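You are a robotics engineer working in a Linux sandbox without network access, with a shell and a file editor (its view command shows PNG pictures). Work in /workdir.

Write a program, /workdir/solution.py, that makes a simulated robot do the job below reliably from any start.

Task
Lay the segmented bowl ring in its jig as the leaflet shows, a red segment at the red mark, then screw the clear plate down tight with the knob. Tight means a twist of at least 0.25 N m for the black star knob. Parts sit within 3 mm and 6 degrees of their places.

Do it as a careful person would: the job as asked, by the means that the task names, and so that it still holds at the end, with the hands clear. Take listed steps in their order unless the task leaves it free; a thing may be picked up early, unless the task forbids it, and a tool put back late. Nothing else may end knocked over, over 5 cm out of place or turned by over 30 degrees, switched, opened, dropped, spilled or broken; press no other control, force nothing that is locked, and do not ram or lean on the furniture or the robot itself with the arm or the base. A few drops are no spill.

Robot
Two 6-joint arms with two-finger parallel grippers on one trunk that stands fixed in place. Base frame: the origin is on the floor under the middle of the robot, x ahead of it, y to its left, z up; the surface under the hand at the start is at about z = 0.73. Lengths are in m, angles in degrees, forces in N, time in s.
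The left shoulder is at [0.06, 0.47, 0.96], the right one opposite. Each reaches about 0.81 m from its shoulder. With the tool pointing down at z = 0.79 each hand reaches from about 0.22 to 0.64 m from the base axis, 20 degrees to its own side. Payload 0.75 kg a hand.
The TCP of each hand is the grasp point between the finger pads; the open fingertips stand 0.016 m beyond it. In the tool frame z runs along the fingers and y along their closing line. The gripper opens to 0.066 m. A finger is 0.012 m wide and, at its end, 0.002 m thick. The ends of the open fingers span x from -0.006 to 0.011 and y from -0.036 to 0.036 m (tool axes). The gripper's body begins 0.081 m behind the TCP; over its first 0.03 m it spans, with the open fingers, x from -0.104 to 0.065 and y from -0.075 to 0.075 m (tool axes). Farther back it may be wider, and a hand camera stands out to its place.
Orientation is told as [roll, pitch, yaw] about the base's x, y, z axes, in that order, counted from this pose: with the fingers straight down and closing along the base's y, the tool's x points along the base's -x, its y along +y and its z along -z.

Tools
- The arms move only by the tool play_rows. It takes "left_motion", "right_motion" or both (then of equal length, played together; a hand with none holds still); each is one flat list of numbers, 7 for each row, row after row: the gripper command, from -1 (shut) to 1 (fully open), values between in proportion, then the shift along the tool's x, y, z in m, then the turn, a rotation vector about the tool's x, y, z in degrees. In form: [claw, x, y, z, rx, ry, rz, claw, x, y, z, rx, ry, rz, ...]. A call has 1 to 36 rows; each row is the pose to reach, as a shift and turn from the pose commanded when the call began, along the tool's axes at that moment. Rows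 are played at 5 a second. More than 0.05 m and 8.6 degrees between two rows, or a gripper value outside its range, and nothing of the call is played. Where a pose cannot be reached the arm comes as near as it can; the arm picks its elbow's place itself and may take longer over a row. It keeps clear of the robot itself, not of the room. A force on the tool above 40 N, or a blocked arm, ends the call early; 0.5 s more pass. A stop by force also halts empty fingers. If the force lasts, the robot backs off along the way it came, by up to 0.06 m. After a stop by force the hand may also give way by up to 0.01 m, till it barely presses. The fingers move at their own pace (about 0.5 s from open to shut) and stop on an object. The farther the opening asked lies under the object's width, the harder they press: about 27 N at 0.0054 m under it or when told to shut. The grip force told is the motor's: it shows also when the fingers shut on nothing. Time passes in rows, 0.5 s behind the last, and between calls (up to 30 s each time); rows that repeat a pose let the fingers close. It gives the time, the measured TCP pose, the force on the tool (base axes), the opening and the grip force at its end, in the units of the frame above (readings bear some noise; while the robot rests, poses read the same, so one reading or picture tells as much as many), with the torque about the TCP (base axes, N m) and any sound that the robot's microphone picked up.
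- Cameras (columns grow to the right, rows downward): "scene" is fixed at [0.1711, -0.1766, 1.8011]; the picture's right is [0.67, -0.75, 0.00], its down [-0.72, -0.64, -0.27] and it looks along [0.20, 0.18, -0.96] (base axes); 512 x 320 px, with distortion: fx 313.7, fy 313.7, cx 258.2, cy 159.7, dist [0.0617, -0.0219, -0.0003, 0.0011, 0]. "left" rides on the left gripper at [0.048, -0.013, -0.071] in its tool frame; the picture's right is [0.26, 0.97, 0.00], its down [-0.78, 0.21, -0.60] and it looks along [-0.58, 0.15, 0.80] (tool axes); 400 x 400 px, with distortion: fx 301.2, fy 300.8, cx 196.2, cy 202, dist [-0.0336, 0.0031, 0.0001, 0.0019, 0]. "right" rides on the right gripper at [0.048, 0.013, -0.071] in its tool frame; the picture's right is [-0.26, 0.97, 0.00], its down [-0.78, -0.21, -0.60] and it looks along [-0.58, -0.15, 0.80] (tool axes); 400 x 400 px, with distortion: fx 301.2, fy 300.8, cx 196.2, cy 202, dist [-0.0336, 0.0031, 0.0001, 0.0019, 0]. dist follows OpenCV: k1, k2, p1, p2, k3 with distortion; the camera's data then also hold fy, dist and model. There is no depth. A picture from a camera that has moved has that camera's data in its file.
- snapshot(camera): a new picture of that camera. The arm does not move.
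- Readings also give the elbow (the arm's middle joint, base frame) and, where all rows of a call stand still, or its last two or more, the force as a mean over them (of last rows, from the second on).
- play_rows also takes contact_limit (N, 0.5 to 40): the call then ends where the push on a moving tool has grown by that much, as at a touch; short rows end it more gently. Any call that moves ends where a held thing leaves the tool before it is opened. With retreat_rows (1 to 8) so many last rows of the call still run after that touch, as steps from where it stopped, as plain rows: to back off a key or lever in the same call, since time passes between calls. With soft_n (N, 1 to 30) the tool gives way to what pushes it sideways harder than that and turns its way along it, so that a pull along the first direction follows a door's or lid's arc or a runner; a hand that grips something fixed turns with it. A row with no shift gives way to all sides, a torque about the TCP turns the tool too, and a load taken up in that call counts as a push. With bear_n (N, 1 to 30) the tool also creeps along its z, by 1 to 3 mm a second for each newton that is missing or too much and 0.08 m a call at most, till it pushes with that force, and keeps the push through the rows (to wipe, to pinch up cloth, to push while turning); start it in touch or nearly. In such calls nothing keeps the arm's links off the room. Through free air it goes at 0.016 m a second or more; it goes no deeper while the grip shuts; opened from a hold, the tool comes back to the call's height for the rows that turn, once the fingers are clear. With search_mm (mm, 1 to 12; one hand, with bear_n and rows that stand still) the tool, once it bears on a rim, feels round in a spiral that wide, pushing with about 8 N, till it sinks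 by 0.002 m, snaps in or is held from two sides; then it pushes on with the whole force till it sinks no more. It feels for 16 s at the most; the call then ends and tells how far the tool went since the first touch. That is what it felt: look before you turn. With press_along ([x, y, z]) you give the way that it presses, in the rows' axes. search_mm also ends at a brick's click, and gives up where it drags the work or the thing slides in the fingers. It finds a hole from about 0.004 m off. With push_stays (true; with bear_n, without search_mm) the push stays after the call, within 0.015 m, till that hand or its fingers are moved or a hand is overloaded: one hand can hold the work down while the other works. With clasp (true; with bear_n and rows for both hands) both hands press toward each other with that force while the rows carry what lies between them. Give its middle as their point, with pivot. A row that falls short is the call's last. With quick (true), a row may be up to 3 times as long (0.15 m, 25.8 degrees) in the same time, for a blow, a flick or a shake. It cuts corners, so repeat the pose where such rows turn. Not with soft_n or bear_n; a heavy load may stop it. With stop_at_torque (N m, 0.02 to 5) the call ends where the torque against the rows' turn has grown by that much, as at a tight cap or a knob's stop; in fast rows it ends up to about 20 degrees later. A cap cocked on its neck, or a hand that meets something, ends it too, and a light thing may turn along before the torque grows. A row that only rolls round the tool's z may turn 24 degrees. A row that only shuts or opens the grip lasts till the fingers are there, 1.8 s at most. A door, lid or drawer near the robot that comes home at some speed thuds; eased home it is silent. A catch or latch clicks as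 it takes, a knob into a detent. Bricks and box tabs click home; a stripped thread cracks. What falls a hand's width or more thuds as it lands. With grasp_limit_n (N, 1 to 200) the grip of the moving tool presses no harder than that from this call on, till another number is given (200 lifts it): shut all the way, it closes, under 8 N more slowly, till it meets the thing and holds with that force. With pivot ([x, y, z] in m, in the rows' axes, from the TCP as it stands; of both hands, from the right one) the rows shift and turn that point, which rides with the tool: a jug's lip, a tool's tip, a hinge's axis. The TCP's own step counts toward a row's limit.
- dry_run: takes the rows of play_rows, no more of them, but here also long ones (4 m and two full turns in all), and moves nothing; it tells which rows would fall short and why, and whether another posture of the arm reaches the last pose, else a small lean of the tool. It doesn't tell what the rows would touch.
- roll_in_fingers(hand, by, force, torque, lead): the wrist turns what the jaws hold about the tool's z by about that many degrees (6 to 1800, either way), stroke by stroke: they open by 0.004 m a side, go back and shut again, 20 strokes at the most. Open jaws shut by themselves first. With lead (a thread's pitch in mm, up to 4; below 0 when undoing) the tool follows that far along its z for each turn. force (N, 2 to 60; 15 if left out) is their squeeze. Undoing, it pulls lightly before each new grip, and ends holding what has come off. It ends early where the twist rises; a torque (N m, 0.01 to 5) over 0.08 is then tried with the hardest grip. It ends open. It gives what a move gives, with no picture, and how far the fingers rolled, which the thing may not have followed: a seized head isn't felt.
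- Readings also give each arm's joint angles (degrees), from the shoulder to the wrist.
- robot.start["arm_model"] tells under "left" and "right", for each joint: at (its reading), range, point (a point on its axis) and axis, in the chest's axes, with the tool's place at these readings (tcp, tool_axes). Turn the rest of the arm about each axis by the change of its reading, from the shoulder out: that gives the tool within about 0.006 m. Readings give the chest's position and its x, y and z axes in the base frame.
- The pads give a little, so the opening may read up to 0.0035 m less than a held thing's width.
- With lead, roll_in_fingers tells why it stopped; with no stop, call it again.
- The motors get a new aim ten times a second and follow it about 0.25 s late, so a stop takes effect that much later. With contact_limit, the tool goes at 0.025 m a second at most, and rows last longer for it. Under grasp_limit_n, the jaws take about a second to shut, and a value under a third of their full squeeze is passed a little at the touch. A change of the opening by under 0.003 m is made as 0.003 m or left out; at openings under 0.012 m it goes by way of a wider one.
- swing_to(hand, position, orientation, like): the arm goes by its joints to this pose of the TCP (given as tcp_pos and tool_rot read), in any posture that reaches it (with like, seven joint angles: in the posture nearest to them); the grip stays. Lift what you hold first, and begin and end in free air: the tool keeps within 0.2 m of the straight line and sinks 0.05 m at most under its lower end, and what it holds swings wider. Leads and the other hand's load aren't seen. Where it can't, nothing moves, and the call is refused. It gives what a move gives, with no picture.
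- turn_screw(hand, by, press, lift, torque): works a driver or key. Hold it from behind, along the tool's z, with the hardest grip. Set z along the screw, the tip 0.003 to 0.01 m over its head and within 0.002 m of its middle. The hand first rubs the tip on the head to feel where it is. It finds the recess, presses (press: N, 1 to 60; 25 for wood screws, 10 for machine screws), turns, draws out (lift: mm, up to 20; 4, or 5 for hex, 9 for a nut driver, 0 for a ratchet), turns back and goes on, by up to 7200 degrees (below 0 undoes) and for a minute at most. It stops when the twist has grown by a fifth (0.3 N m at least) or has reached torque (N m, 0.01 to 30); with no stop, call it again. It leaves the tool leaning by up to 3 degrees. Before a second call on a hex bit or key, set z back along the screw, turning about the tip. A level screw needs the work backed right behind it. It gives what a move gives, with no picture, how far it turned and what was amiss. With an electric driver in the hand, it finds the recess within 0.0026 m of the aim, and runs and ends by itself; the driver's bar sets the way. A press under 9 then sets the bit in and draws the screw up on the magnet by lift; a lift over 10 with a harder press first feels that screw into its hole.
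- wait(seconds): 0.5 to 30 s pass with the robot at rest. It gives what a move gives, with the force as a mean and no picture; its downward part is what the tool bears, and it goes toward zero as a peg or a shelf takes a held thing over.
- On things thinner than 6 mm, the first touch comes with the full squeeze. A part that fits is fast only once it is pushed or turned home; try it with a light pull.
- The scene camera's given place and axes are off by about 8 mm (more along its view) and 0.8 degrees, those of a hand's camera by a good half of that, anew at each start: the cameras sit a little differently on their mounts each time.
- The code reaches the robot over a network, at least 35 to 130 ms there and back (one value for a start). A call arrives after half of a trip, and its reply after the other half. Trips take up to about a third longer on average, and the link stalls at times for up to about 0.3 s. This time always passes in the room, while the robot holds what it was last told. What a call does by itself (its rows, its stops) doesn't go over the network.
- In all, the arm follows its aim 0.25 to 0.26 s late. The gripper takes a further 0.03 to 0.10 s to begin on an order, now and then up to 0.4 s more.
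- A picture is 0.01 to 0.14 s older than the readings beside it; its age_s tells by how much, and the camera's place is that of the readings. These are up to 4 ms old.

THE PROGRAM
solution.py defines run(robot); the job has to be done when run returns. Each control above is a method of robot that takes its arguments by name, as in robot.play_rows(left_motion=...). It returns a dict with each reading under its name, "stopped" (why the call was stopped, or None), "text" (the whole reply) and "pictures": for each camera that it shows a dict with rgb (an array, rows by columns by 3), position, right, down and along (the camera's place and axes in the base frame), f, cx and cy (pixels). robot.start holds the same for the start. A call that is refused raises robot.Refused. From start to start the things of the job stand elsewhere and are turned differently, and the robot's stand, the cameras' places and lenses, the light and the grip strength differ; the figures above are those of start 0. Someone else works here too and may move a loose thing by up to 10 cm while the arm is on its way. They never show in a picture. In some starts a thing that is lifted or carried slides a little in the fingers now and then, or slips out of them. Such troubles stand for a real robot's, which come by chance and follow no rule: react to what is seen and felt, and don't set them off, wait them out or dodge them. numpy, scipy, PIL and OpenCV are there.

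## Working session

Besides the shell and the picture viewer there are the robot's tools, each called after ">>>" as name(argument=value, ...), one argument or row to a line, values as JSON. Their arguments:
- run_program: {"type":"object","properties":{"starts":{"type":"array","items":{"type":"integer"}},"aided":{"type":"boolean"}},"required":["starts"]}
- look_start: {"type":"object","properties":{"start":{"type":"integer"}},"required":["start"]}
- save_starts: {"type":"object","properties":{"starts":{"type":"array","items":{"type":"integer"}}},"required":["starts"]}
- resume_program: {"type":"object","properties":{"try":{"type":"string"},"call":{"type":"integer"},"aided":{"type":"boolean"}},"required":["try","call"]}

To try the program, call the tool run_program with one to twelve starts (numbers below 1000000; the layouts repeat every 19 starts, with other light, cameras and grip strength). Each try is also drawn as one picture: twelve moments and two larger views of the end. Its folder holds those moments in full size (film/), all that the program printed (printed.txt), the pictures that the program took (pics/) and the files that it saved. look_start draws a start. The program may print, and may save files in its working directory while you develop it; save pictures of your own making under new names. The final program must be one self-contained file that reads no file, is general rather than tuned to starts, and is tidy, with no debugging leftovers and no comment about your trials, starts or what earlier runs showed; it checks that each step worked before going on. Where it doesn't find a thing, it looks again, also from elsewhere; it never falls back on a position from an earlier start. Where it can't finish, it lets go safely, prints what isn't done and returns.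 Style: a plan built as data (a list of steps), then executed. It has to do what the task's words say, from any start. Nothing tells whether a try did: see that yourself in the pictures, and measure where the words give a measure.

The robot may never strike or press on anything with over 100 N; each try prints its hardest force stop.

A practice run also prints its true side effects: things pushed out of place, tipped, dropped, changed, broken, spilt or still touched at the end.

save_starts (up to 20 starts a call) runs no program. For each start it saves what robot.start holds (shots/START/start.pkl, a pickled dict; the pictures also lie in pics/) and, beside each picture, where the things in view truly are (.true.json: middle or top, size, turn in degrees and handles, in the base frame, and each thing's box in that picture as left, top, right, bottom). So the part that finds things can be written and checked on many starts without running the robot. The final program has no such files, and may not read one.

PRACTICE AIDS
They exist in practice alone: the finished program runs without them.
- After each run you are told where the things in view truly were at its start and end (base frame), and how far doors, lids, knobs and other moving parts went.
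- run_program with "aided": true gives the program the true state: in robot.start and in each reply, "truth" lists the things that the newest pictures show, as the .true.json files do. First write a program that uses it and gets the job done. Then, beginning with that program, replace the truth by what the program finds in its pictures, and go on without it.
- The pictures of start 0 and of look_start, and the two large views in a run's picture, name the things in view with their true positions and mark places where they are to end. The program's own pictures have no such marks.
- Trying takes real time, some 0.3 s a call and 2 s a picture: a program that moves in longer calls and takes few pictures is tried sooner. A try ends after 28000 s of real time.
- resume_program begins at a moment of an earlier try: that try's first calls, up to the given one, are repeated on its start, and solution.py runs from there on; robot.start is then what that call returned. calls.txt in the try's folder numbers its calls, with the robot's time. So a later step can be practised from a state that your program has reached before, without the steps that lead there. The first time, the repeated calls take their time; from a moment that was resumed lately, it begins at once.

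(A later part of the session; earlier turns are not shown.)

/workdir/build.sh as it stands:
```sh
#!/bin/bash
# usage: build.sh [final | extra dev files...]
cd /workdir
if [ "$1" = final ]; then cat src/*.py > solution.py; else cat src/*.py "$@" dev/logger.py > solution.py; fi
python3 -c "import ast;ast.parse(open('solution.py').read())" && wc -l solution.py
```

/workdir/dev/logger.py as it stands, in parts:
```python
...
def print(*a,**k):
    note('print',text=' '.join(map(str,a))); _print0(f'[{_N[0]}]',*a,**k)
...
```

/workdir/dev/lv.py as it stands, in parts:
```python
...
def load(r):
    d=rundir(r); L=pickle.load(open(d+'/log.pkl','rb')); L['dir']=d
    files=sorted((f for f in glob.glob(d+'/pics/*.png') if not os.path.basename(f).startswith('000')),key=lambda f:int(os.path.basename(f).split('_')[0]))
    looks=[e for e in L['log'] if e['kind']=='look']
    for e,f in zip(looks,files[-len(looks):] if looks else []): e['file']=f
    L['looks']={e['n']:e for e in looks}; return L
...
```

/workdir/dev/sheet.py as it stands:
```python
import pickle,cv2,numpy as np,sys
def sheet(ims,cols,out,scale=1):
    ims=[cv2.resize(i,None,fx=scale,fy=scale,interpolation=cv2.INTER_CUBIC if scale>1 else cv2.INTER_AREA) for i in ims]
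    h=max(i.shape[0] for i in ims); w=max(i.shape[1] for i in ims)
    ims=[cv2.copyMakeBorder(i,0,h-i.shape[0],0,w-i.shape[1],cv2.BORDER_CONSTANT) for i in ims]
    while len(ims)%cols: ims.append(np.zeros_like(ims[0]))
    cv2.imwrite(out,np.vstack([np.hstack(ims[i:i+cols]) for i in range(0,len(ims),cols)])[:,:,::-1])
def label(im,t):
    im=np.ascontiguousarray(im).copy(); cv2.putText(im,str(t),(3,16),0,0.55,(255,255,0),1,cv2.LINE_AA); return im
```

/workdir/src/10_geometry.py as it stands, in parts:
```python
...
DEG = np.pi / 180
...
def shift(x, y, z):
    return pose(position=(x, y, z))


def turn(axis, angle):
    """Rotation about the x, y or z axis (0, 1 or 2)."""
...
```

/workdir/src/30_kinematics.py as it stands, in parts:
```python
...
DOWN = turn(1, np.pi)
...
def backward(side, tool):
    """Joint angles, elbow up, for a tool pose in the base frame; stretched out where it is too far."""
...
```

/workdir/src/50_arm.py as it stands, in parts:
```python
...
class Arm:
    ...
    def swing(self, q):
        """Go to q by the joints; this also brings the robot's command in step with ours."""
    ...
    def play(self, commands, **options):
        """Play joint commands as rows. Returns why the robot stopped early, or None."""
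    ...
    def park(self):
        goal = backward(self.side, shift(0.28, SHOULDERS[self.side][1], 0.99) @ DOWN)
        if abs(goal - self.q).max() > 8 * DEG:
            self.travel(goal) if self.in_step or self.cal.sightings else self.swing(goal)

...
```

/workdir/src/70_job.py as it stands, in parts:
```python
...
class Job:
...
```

```bash
cd /workdir/dev && python3 lv.py s12 30 64 | cut -c1-150; python3 lv.py s12 30 142 -p all -c 6 -s 0.8
```

```text
30 r LOOK look_at<inspect<survey<run open 65.9
30 PRINT [('pale', [-164.0, 71.0]), ('dark', [-123.0, -236.0]), ('pale', [-145.0, -168.0]), ('dark', [-45.0, -265.0]), ('pale', [-82.0, -142.0]), ('re
31 r travel<pick<run<run                    at [  28.  -396.6   53.4] miss [-0.1 -0.1  0.3  0.9  0.5 -0.7] 
32 r LOOK pick<run<run open 65.9
33 r move<pick<run<run                      at [  25.9 -397.    34.3] miss [ 0.   0.2 -0.1 -0.4  0.1  1.1] 
34 r trim<settle<pick<run                   at [  29.2 -396.8   25.8] miss [ 0.1 -0.7  0.2  2.9  0.3 -0.4] 
35 r trim<settle<pick<run                   at [  23.6 -396.9   23.3] miss [-0.1  0.5  0.2 -2.8  0.2 -2.9] 
36 r trim<settle<pick<run                   at [  25.8 -397.    24.1] miss [ 0.2  0.3 -0.1 -0.5  0.1 -2.1] 
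37 r trim<settle<pick<run                   at [  26.2 -397.1   24.5] miss [ 0.   0.2 -0.1 -0.1  0.  -1.7] 
38 r trim<settle<pick<run                   at [  24.9 -397.7   24.1] miss [-0.1  0.4  0.1 -1.5 -0.6 -2.1] 
39 r trim<settle<pick<run                   at [  24.6 -396.3   24.4] miss [ 0.   0.4 -0.2 -1.7  0.7 -1.8] 
40 r move<trim<pick<run                     at [  27.5 -396.7    9. ] miss [ 0.1 -0.1  0.2  1.2  0.4 -0.2] 
42 r move<pick<run<run                      at [  25.4 -396.8   40.2] miss [ 0.2  0.6 -0.1 -2.5  0.  -3.4] 
43 r LOOK run<run open 25.0
43   fit segment_edges check_hold<run<run 57 0.90 d [ 0.3 -0.7  0.2 -0.2  1.5  0.6]
44 r travel<run<run                         at [  46.3 -275.8  121.4] miss [ 0.   0.1 -0.3  0.5 -0.8  0.6] 
45 r travel<run<run                         at [  25.1 -397.6   41.9] miss [ 0.1 -0.  -0.  -0.3 -0.8  1.7] 
46 CALL wait None
47 r LOOK run<run open 25.0
47   fit segment_edges check_hold<run<run 51 0.81 d [ 0.1  2.8  0.1 -0.5  0.   0.5]
47 PRINT 0 0 red open 25.0 F 21.7 | 57 0.90 [ 0.57  0.8  -0.41 -0.73 -0.04  0.01] | 51 0.81 [ 0.72 -1.98 -0.53 -1.24 -0.07 -0.51]
48 r move<run<run                           at [  28.  -394.9   20.5] miss [ 0.1 -0.2 -0.3  1.6  1.   0.9] 
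49 r trim<run<run                           at [  26.9 -395.9    9.2] miss [-0.1 -0.2  0.1  0.4  0.  -1. ] 
51 r move<run<run                           at [  26.3 -397.2   53.3] miss [ 0.1 -0.   0.1 -0.5 -0.9 -1. ] 
52 r travel<pick<run<run                    at [  27.  -397.4   55.8] miss [ 0.1  0.2 -0.1  0.6 -0.3 -0.5] 
53 r LOOK pick<run<run open 65.9
54 r move<pick<run<run                      at [  27.1 -397.2   35.7] miss [ 0.1 -0.2 -0.5 -0.1 -0.6  0.6] 
55 r trim<settle<pick<run                   at [  26.  -397.1   27.7] miss [-0.  -0.   0.  -1.1 -0.5 -0.4] 
56 r trim<settle<pick<run                   at [  26.8 -397.    27.6] miss [ 0.  -0.  -0.1 -0.3 -0.4 -0.5] 
57 r move<trim<pick<run                     at [  26.6 -396.5    9.5] miss [ 0.1  0.2 -0.4 -0.5  0.1 -1.6] 
59 r move<pick<run<run                      at [  27.3 -396.8   43.4] miss [-0.1 -0.2  0.2  0.5 -0.1 -0.4] 
60 r LOOK run<run open 25.0
60   fit segment_edges check_hold<run<run 48 0.76 d [-6.1  2.   0.5 -1.  -0.5 -0.5]
61 r travel<run<run                         at [  47.4 -274.8  126.4] miss [-0.2  0.1  0.2  0.6 -0.4  2. ] 
62 r travel<run<run                         at [  27.9 -397.6   44.2] miss [-0.1 -0.2  0.3  0.6 -0.8  0.7] 
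63 CALL wait None
64 r LOOK run<run open 25.0
64   fit segment_edges check_hold<run<run 49 0.78 d [-0.4  0.1 -0.1  0.   0.  -0. ]
64 PRINT 0 7 red open 25.0 F 22.0 | 48 0.76 [-6.15 -1.98 -0.25 -0.84  0.22  2.77] | 49 0.78 [-6.52 -2.08 -0.15 -0.82  0.21  2.81]
[30, 32, 43, 47, 53, 60, 64, 70, 76, 80, 87, 98, 102, 109, 116, 120, 126, 134, 138]
```

View /workdir/dev/a.png

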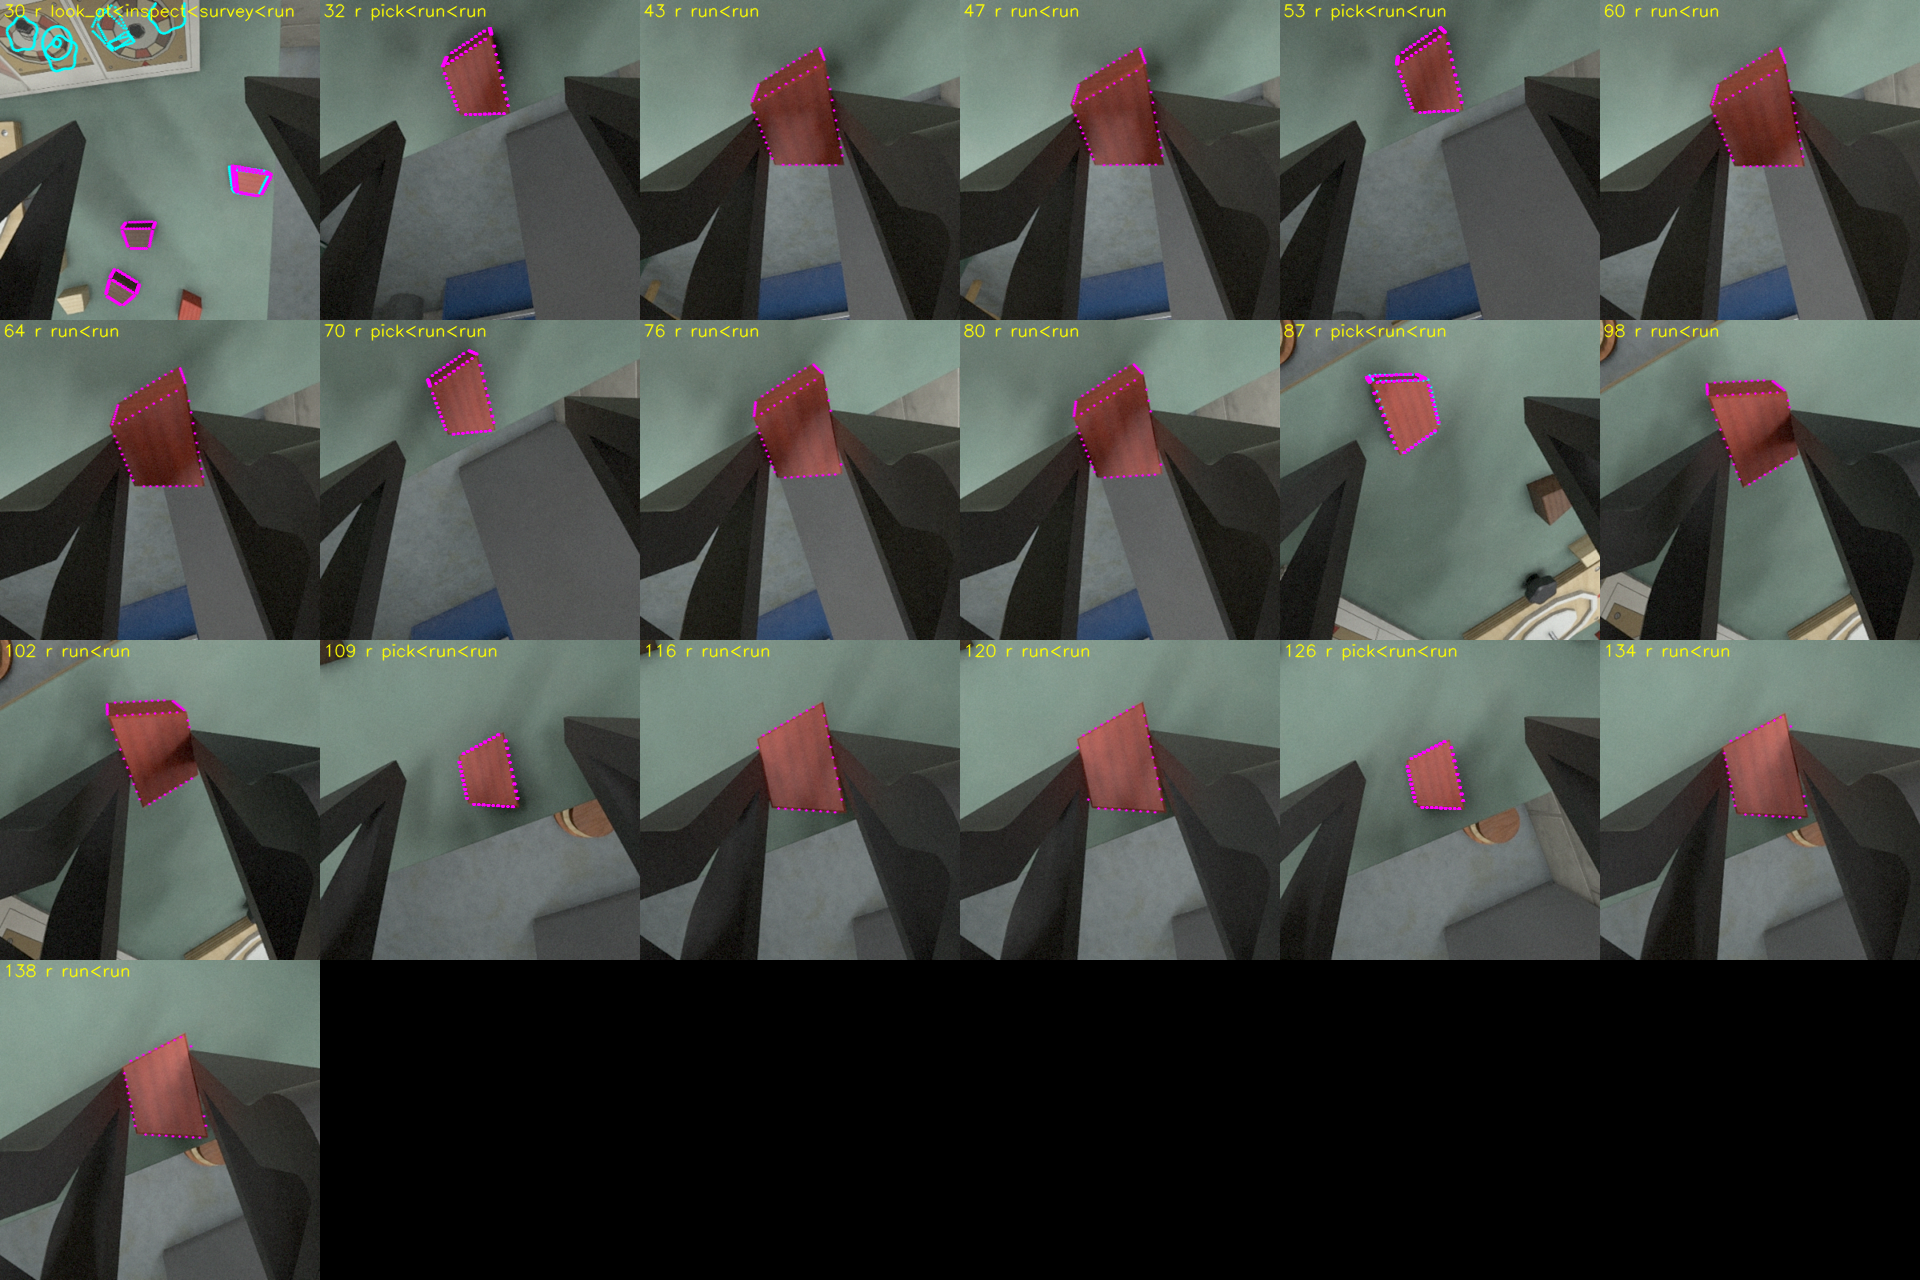

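```bash
cd /workdir/dev && cat > t8.py <<'EOF'
from lv import *
np.set_printoptions(precision=2,formatter={'float':lambda x:f'{x:5.2f}'})
L=load(sys.argv[1]); lo,hi=int(sys.argv[2]),int(sys.argv[3]); prev=None
for e in L['log']:
    if e['kind']=='follow':
        if lo<=e['n']<=hi and prev is not None: print(e['n'],e['who'][:4],'want',((e['goal']-e['q0'])/DEG).clip(-9,9),'dcmd',((e['command']-prev['command'])/DEG).clip(-9,9)[1:5],'err',(e['q']-e['goal'])/DEG,'lag',((e['q']-e['command'])/DEG)[1:5])
        prev=e
EOF
python3 t8.py s12 31 42; python3 t8.py s12 86 97;  python3 t8.py s12 125 133
```

```text
31 trav want [-9.00  9.00 -1.66 -6.99  9.00 -9.00] dcmd [ 9.00 -1.37 -6.96  9.00] err [ 0.15  0.17 -0.13 -0.17 -0.11 -0.03] lag [ 0.27  0.55 -0.06 -0.20]
33 move want [-0.04  2.59  0.73 -0.05 -3.40 -1.47] dcmd [ 2.62  1.40  0.00 -3.78] err [-0.00 -0.13 -0.08  0.03  0.40  0.04] lag [ 0.09 -0.16 -0.14  0.61]
34 trim want [-0.01  1.60 -0.79  0.00  0.00  0.00] dcmd [ 1.57 -1.63  0.00  0.00] err [ 0.00  0.10 -0.09  0.19 -0.67 -0.35] lag [ 0.23  0.59  0.05 -0.06]
35 trim want [-0.08 -0.32  0.52  0.00  0.00  0.00] dcmd [-1.74  1.21  0.00  0.00] err [ 0.06  0.30  0.26 -0.16 -0.09  0.01] lag [ 1.96  0.16 -0.11 -0.15]
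36 trim want [-0.00 -0.34 -0.20  0.00  0.00  0.00] dcmd [-0.03 -0.70  0.00  0.00] err [-0.07  0.38 -0.13  0.23  0.04 -0.14] lag [ 2.03  0.53  0.12 -0.11]
37 trim want [-0.01 -0.36  0.10  0.00  0.00  0.00] dcmd [ 0.01  0.00  0.00  0.00] err [-0.00  0.32 -0.14  0.01  0.00  0.06] lag [ 1.97  0.49  0.13 -0.11]
38 trim want [-0.00 -0.32  0.14  0.00  0.00  0.00] dcmd [ 0.00  0.65  0.00  0.00] err [-0.04  0.30  0.02 -0.16  0.05 -0.02] lag [ 1.96 -0.00 -0.03 -0.06]
39 trim want [ 0.10 -0.29 -0.05  0.00  0.00  0.00] dcmd [ 0.01  0.00  0.00  0.00] err [ 0.09  0.22  0.11  0.00  0.05  0.29] lag [ 1.87  0.05 -0.03 -0.01]
40 move want [-0.03  2.01  0.45 -0.18 -3.38  0.15] dcmd [ 3.68  0.53  0.00 -3.73] err [ 0.03  0.14 -0.21  0.12 -0.00 -0.28] lag [ 0.34 -0.23 -0.08  0.33]
42 move want [ 0.00 -5.02 -0.29  0.03  5.30 -0.03] dcmd [-6.31 -1.06  0.00  5.55] err [-0.09  0.47  0.06  0.15  0.12 -0.14] lag [ 2.12  0.68  0.07 -0.08]
86 trav want [ 0.22  9.00 -9.00  1.50  9.00 -9.00] dcmd [ 9.00 -9.00  1.48  9.00] err [ 0.04  0.19  0.28 -0.23 -0.53  0.40] lag [ 0.21  0.73 -0.01 -0.56]
88 move want [-0.35  2.69 -0.90  0.79 -1.69 -0.21] dcmd [ 2.70 -0.67  0.77 -2.48] err [ 0.13  0.17 -0.08 -0.50  0.16  0.06] lag [ 0.33  0.49 -0.44  0.40]
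89 trim want [ 0.13  1.19 -0.68  0.00  0.00  0.00] dcmd [ 1.24 -0.74  0.00  0.00] err [ 0.01  0.21 -0.19  0.27 -0.27 -0.14] lag [ 0.48  0.35 -0.17  0.12]
90 trim want [-0.15 -0.34  0.40  0.00  0.00  0.00] dcmd [-2.73  0.84  0.00  0.00] err [ 0.10 -0.33 -0.29  0.13  0.03 -0.04] lag [ 2.54 -0.38 -0.04  0.16]
91 trim want [-0.17  0.35  0.27  0.00  0.00  0.00] dcmd [ 2.47 -0.02  0.00  0.00] err [ 0.17 -0.23 -0.03 -0.04 -0.02  0.03] lag [ 0.19 -0.12 -0.08  0.14]
92 trim want [-0.14  0.22  0.04  0.00  0.00  0.00] dcmd [-0.01  0.00  0.00  0.00] err [ 0.12 -0.09 -0.10 -0.00 -0.01 -0.02] lag [ 0.33 -0.17 -0.08  0.13]
93 trim want [-0.12  0.08  0.11  0.00  0.00  0.00] dcmd [-0.01  0.00  0.00  0.00] err [ 0.11 -0.08 -0.06 -0.00 -0.02 -0.00] lag [ 0.35 -0.13 -0.09  0.11]
94 trim want [-0.11  0.06  0.08  0.00  0.00  0.00] dcmd [-0.01  0.00  0.00  0.00] err [ 0.10 -0.09  0.03  0.01  0.02 -0.01] lag [ 0.33 -0.02 -0.08  0.12]
95 move want [-0.18  1.83  0.51  0.17 -2.84  0.01] dcmd [ 1.74  0.58  0.00 -3.00] err [ 0.05 -0.26  0.14 -0.17 -0.07  0.10] lag [ 0.16  0.05 -0.08  0.21]
97 move want [-0.00 -4.23 -0.16 -0.05  4.39  0.15] dcmd [-6.69 -0.48  0.00  4.69] err [ 0.01 -0.29  0.12  0.05 -0.25 -0.17] lag [ 2.32  0.60 -0.10 -0.44]
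125 trav want [-0.97 -5.70  9.00  9.00 -9.00 -9.00] dcmd [-5.38  9.00  9.00 -9.00] err [ 0.14  0.05 -0.01 -0.17 -0.12  0.38] lag [ 1.97 -0.16 -0.37  0.04]
127 move want [-0.19  3.44 -0.09  2.82 -1.59 -4.56] dcmd [ 5.29  0.00  2.65 -1.66] err [ 0.06  0.08  0.26  0.23 -0.36 -0.43] lag [ 0.17  0.03 -0.01 -0.24]
128 trim want [ 0.02  1.15 -0.66  0.00  0.00  0.00] dcmd [ 1.17 -1.26  0.00  0.00] err [-0.07  0.02  0.17  0.03 -0.03 -0.03] lag [ 0.17  0.80  0.02 -0.27]
129 trim want [ 0.07 -0.04 -0.14  0.00  0.00  0.00] dcmd [-1.82 -0.03  0.00  0.00] err [-0.08  0.11 -0.14 -0.03 -0.06  0.20] lag [ 2.07  0.54 -0.01 -0.33]
130 trim want [ 0.10 -0.14  0.16  0.00  0.00  0.00] dcmd [-0.03  0.85  0.00  0.00] err [-0.10  0.06 -0.12 -0.28  0.27  0.01] lag [ 2.01 -0.27 -0.29 -0.06]
131 move want [-0.00  2.83 -0.00  3.26 -1.62 -4.23] dcmd [ 4.68  0.00  3.15 -1.69] err [ 0.27 -0.00  0.16 -0.27 -0.07  0.52] lag [ 0.16 -0.12 -0.46 -0.06]
133 move want [-0.00 -5.92  0.58 -4.67  2.71  6.55] dcmd [-7.75  0.57 -4.75  2.89] err [-0.01  0.30 -0.27 -0.00  0.21 -0.03] lag [ 2.25 -0.32  0.06 -0.04]
```

```bash
cd /workdir && cat > dev/e7.py <<'EOF'

def run(robot):
    job=Job(robot); arm=job.arms[0]; job.arms[1].park(); arm.park()
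    for name,T in (('lean',shift(0.52,-0.05,0.86)@turn(2,250*DEG)@turn(1,28*DEG)@DOWN),('vert',shift(0.42,-0.12,0.86)@turn(2,40*DEG)@DOWN)):
        q0=backward('right',T)
        for rows in (1,4,12):
            D=[];Lg=[]
            for rep in range(2):
                arm.swing(q0-np.array([0.1,0.15,0,0.1*(-1)**rep,0.1*(-1)**rep,0.1])); arm.play([q0]*2); first=(arm.q-arm.command)/DEG
                for k in range(6):
                    q=arm.q; arm.play(list(np.linspace(arm.command,arm.command+[0,0.8*DEG,0,0,0,0],rows+1)[1:])); D.append((arm.q-q)/DEG-[0,.8,0,0,0,0]); Lg.append((arm.q-arm.command)/DEG)
                if rows==4: print('first',first,'j5',np.array(Lg)[-6:,4],'j3',np.array(Lg)[-6:,2])
            D=np.array(D).reshape(2,6,6); Lg=np.array(Lg)
            print(name,rows,'step1',np.sqrt((D[:,0]**2).mean(0)),'later',np.sqrt((D[:,1:]**2).mean((0,1))),'lag',Lg.mean(0),Lg.std(0))
EOF
./build.sh dev/e7.py
```

```text
1079 solution.py
```

>>> run_program(
  starts=[12],
  aided=true,
)

```text
start 12: the program ran to its end; ended at 160 s after 98 calls; force stops 0; side effects: none; picture: runs/011_start12/film.png
truly, at the start (base frame, m): red segment middle [0.291, 0.152, 0.741], turned 19.0 degrees; pale segment middle [0.27, -0.269, 0.741], turned 107.0 degrees; dark segment middle [0.228, 0.081, 0.741], turned -179.0 degrees; pale segment middle [0.334, -0.242, 0.741], turned 0.0 degrees; red segment middle [0.443, -0.497, 0.741], turned 81.0 degrees; pale segment middle [0.278, 0.22, 0.741], turned -65.0 degrees; dark segment middle [0.293, -0.336, 0.741], turned 59.0 degrees; pale segment middle [0.252, -0.029, 0.741], turned 10.0 degrees; red segment middle [0.27, -0.429, 0.741], turned 170.0 degrees; pale segment middle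 [0.379, 0.185, 0.741], turned 13.0 degrees; dark segment middle [0.371, -0.365, 0.741], turned 92.0 degrees; pale segment middle [0.295, 0.047, 0.741], turned -45.0 degrees; clear press plate middle [0.535, 0.145, 0.742], turned -106.0 degrees; black star knob middle [0.408, -0.232, 0.742], turned 81.0 degrees; hardwood dowel middle [0.655, -0.177, 1.274], turned -90.0 degrees; timber offcut middle [0.65, -0.115, 1.277], turned -85.0 degrees
truly, at the end (base frame, m): red segment middle [0.291, 0.152, 0.741], turned 19.0 degrees; pale segment middle [0.27, -0.269, 0.741], turned 107.0 degrees; dark segment middle [0.228, 0.081, 0.741], turned -179.0 degrees; pale segment middle [0.334, -0.242, 0.741], turned 0.0 degrees; red segment middle [0.443, -0.497, 0.741], turned 81.0 degrees; pale segment middle [0.278, 0.22, 0.741], turned -65.0 degrees; dark segment middle [0.293, -0.336, 0.741], turned 59.0 degrees; pale segment middle [0.252, -0.029, 0.741], turned 10.0 degrees; red segment middle [0.27, -0.429, 0.741], turned 170.0 degrees; pale segment middle [0.379, 0.185, 0.741], turned 13.0 degrees; pale segment middle [0.295, 0.047, 0.741], turned -45.0 degrees; clear press plate middle [0.535, 0.145, 0.742], turned -106.0 degrees; black star knob middle [0.408, -0.232, 0.742], turned 81.0 degrees; dark wooden button middle [0.315, 0.48, 0.749], turned -90.0 degrees; brass cap nut middle [0.315, 0.525, 0.758], turned -90.0 degrees; ring leaflet middle [0.651, -0.225, 0.863], turned -86.0 degrees
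[18] lean 1 step1 [0.05 0.22 0.05 0.44 0.37 0.39] later [0.03 0.22 0.16 0.13 0.21 0.17] lag [-0.02  0.4   0.34 -0.09 -0.04  0.11] [0.11 0.13 0.22 0.11 0.17 0.16]
[26] first [-0.18  0.74  0.06 -0.37  0.32 -0.04] j5 [-0.    0.01  0.24 -0.2  -0.07  0.17] j3 [0.14 0.17 0.26 0.35 0.4  0.33]
[34] first [-0.14  0.61  0.28  0.05  0.1  -0.48] j5 [-0.07 -0.12 -0.2  -0.1  -0.21 -0.25] j3 [0.35 0.44 0.49 0.49 0.48 0.56]
[34] lean 4 step1 [0.05 0.24 0.08 0.27 0.25 0.47] later [0.02 0.23 0.06 0.14 0.19 0.15] lag [-0.07  0.43  0.37 -0.08 -0.07  0.08] [0.05 0.15 0.12 0.1  0.15 0.12]
[50] lean 12 step1 [0.26 0.27 0.07 0.24 0.24 0.38] later [0.04 0.11 0.08 0.12 0.18 0.11] lag [-0.05  0.36  0.53 -0.1  -0.14 -0.06] [0.06 0.08 0.12 0.09 0.19 0.14]
[66] vert 1 step1 [0.1  0.28 0.04 0.16 0.22 0.18] later [0.03 0.11 0.06 0.04 0.14 0.03] lag [-0.09  0.29  0.15 -0.    0.05 -0.11] [0.02 0.1  0.1  0.06 0.13 0.03]
[74] first [ 0.14  0.17  0.36 -0.31 -0.47  0.24] j5 [-0.26 -0.16  0.01 -0.03  0.15 -0.14] j3 [0.4  0.35 0.25 0.25 0.23 0.31]
[82] first [-0.19  0.47  0.29  0.21  0.36 -0.29] j5 [ 0.03 -0.26 -0.06  0.03 -0.11  0.01] j3 [0.3  0.41 0.41 0.43 0.5  0.44]
[82] vert 4 step1 [0.04 0.19 0.03 0.21 0.28 0.1 ] later [0.05 0.19 0.06 0.1  0.18 0.1 ] lag [ 0.01  0.23  0.36  0.08 -0.07  0.09] [0.07 0.11 0.08 0.07 0.12 0.1 ]
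[98] vert 12 step1 [0.07 0.2  0.05 0.26 0.29 0.02] later [0.02 0.13 0.07 0.09 0.18 0.11] lag [-0.06  0.32  0.33  0.03  0.04 -0.11] [0.02 0.13 0.08 0.07 0.14 0.12]
calls 98 t 160.3 cpu 0
```

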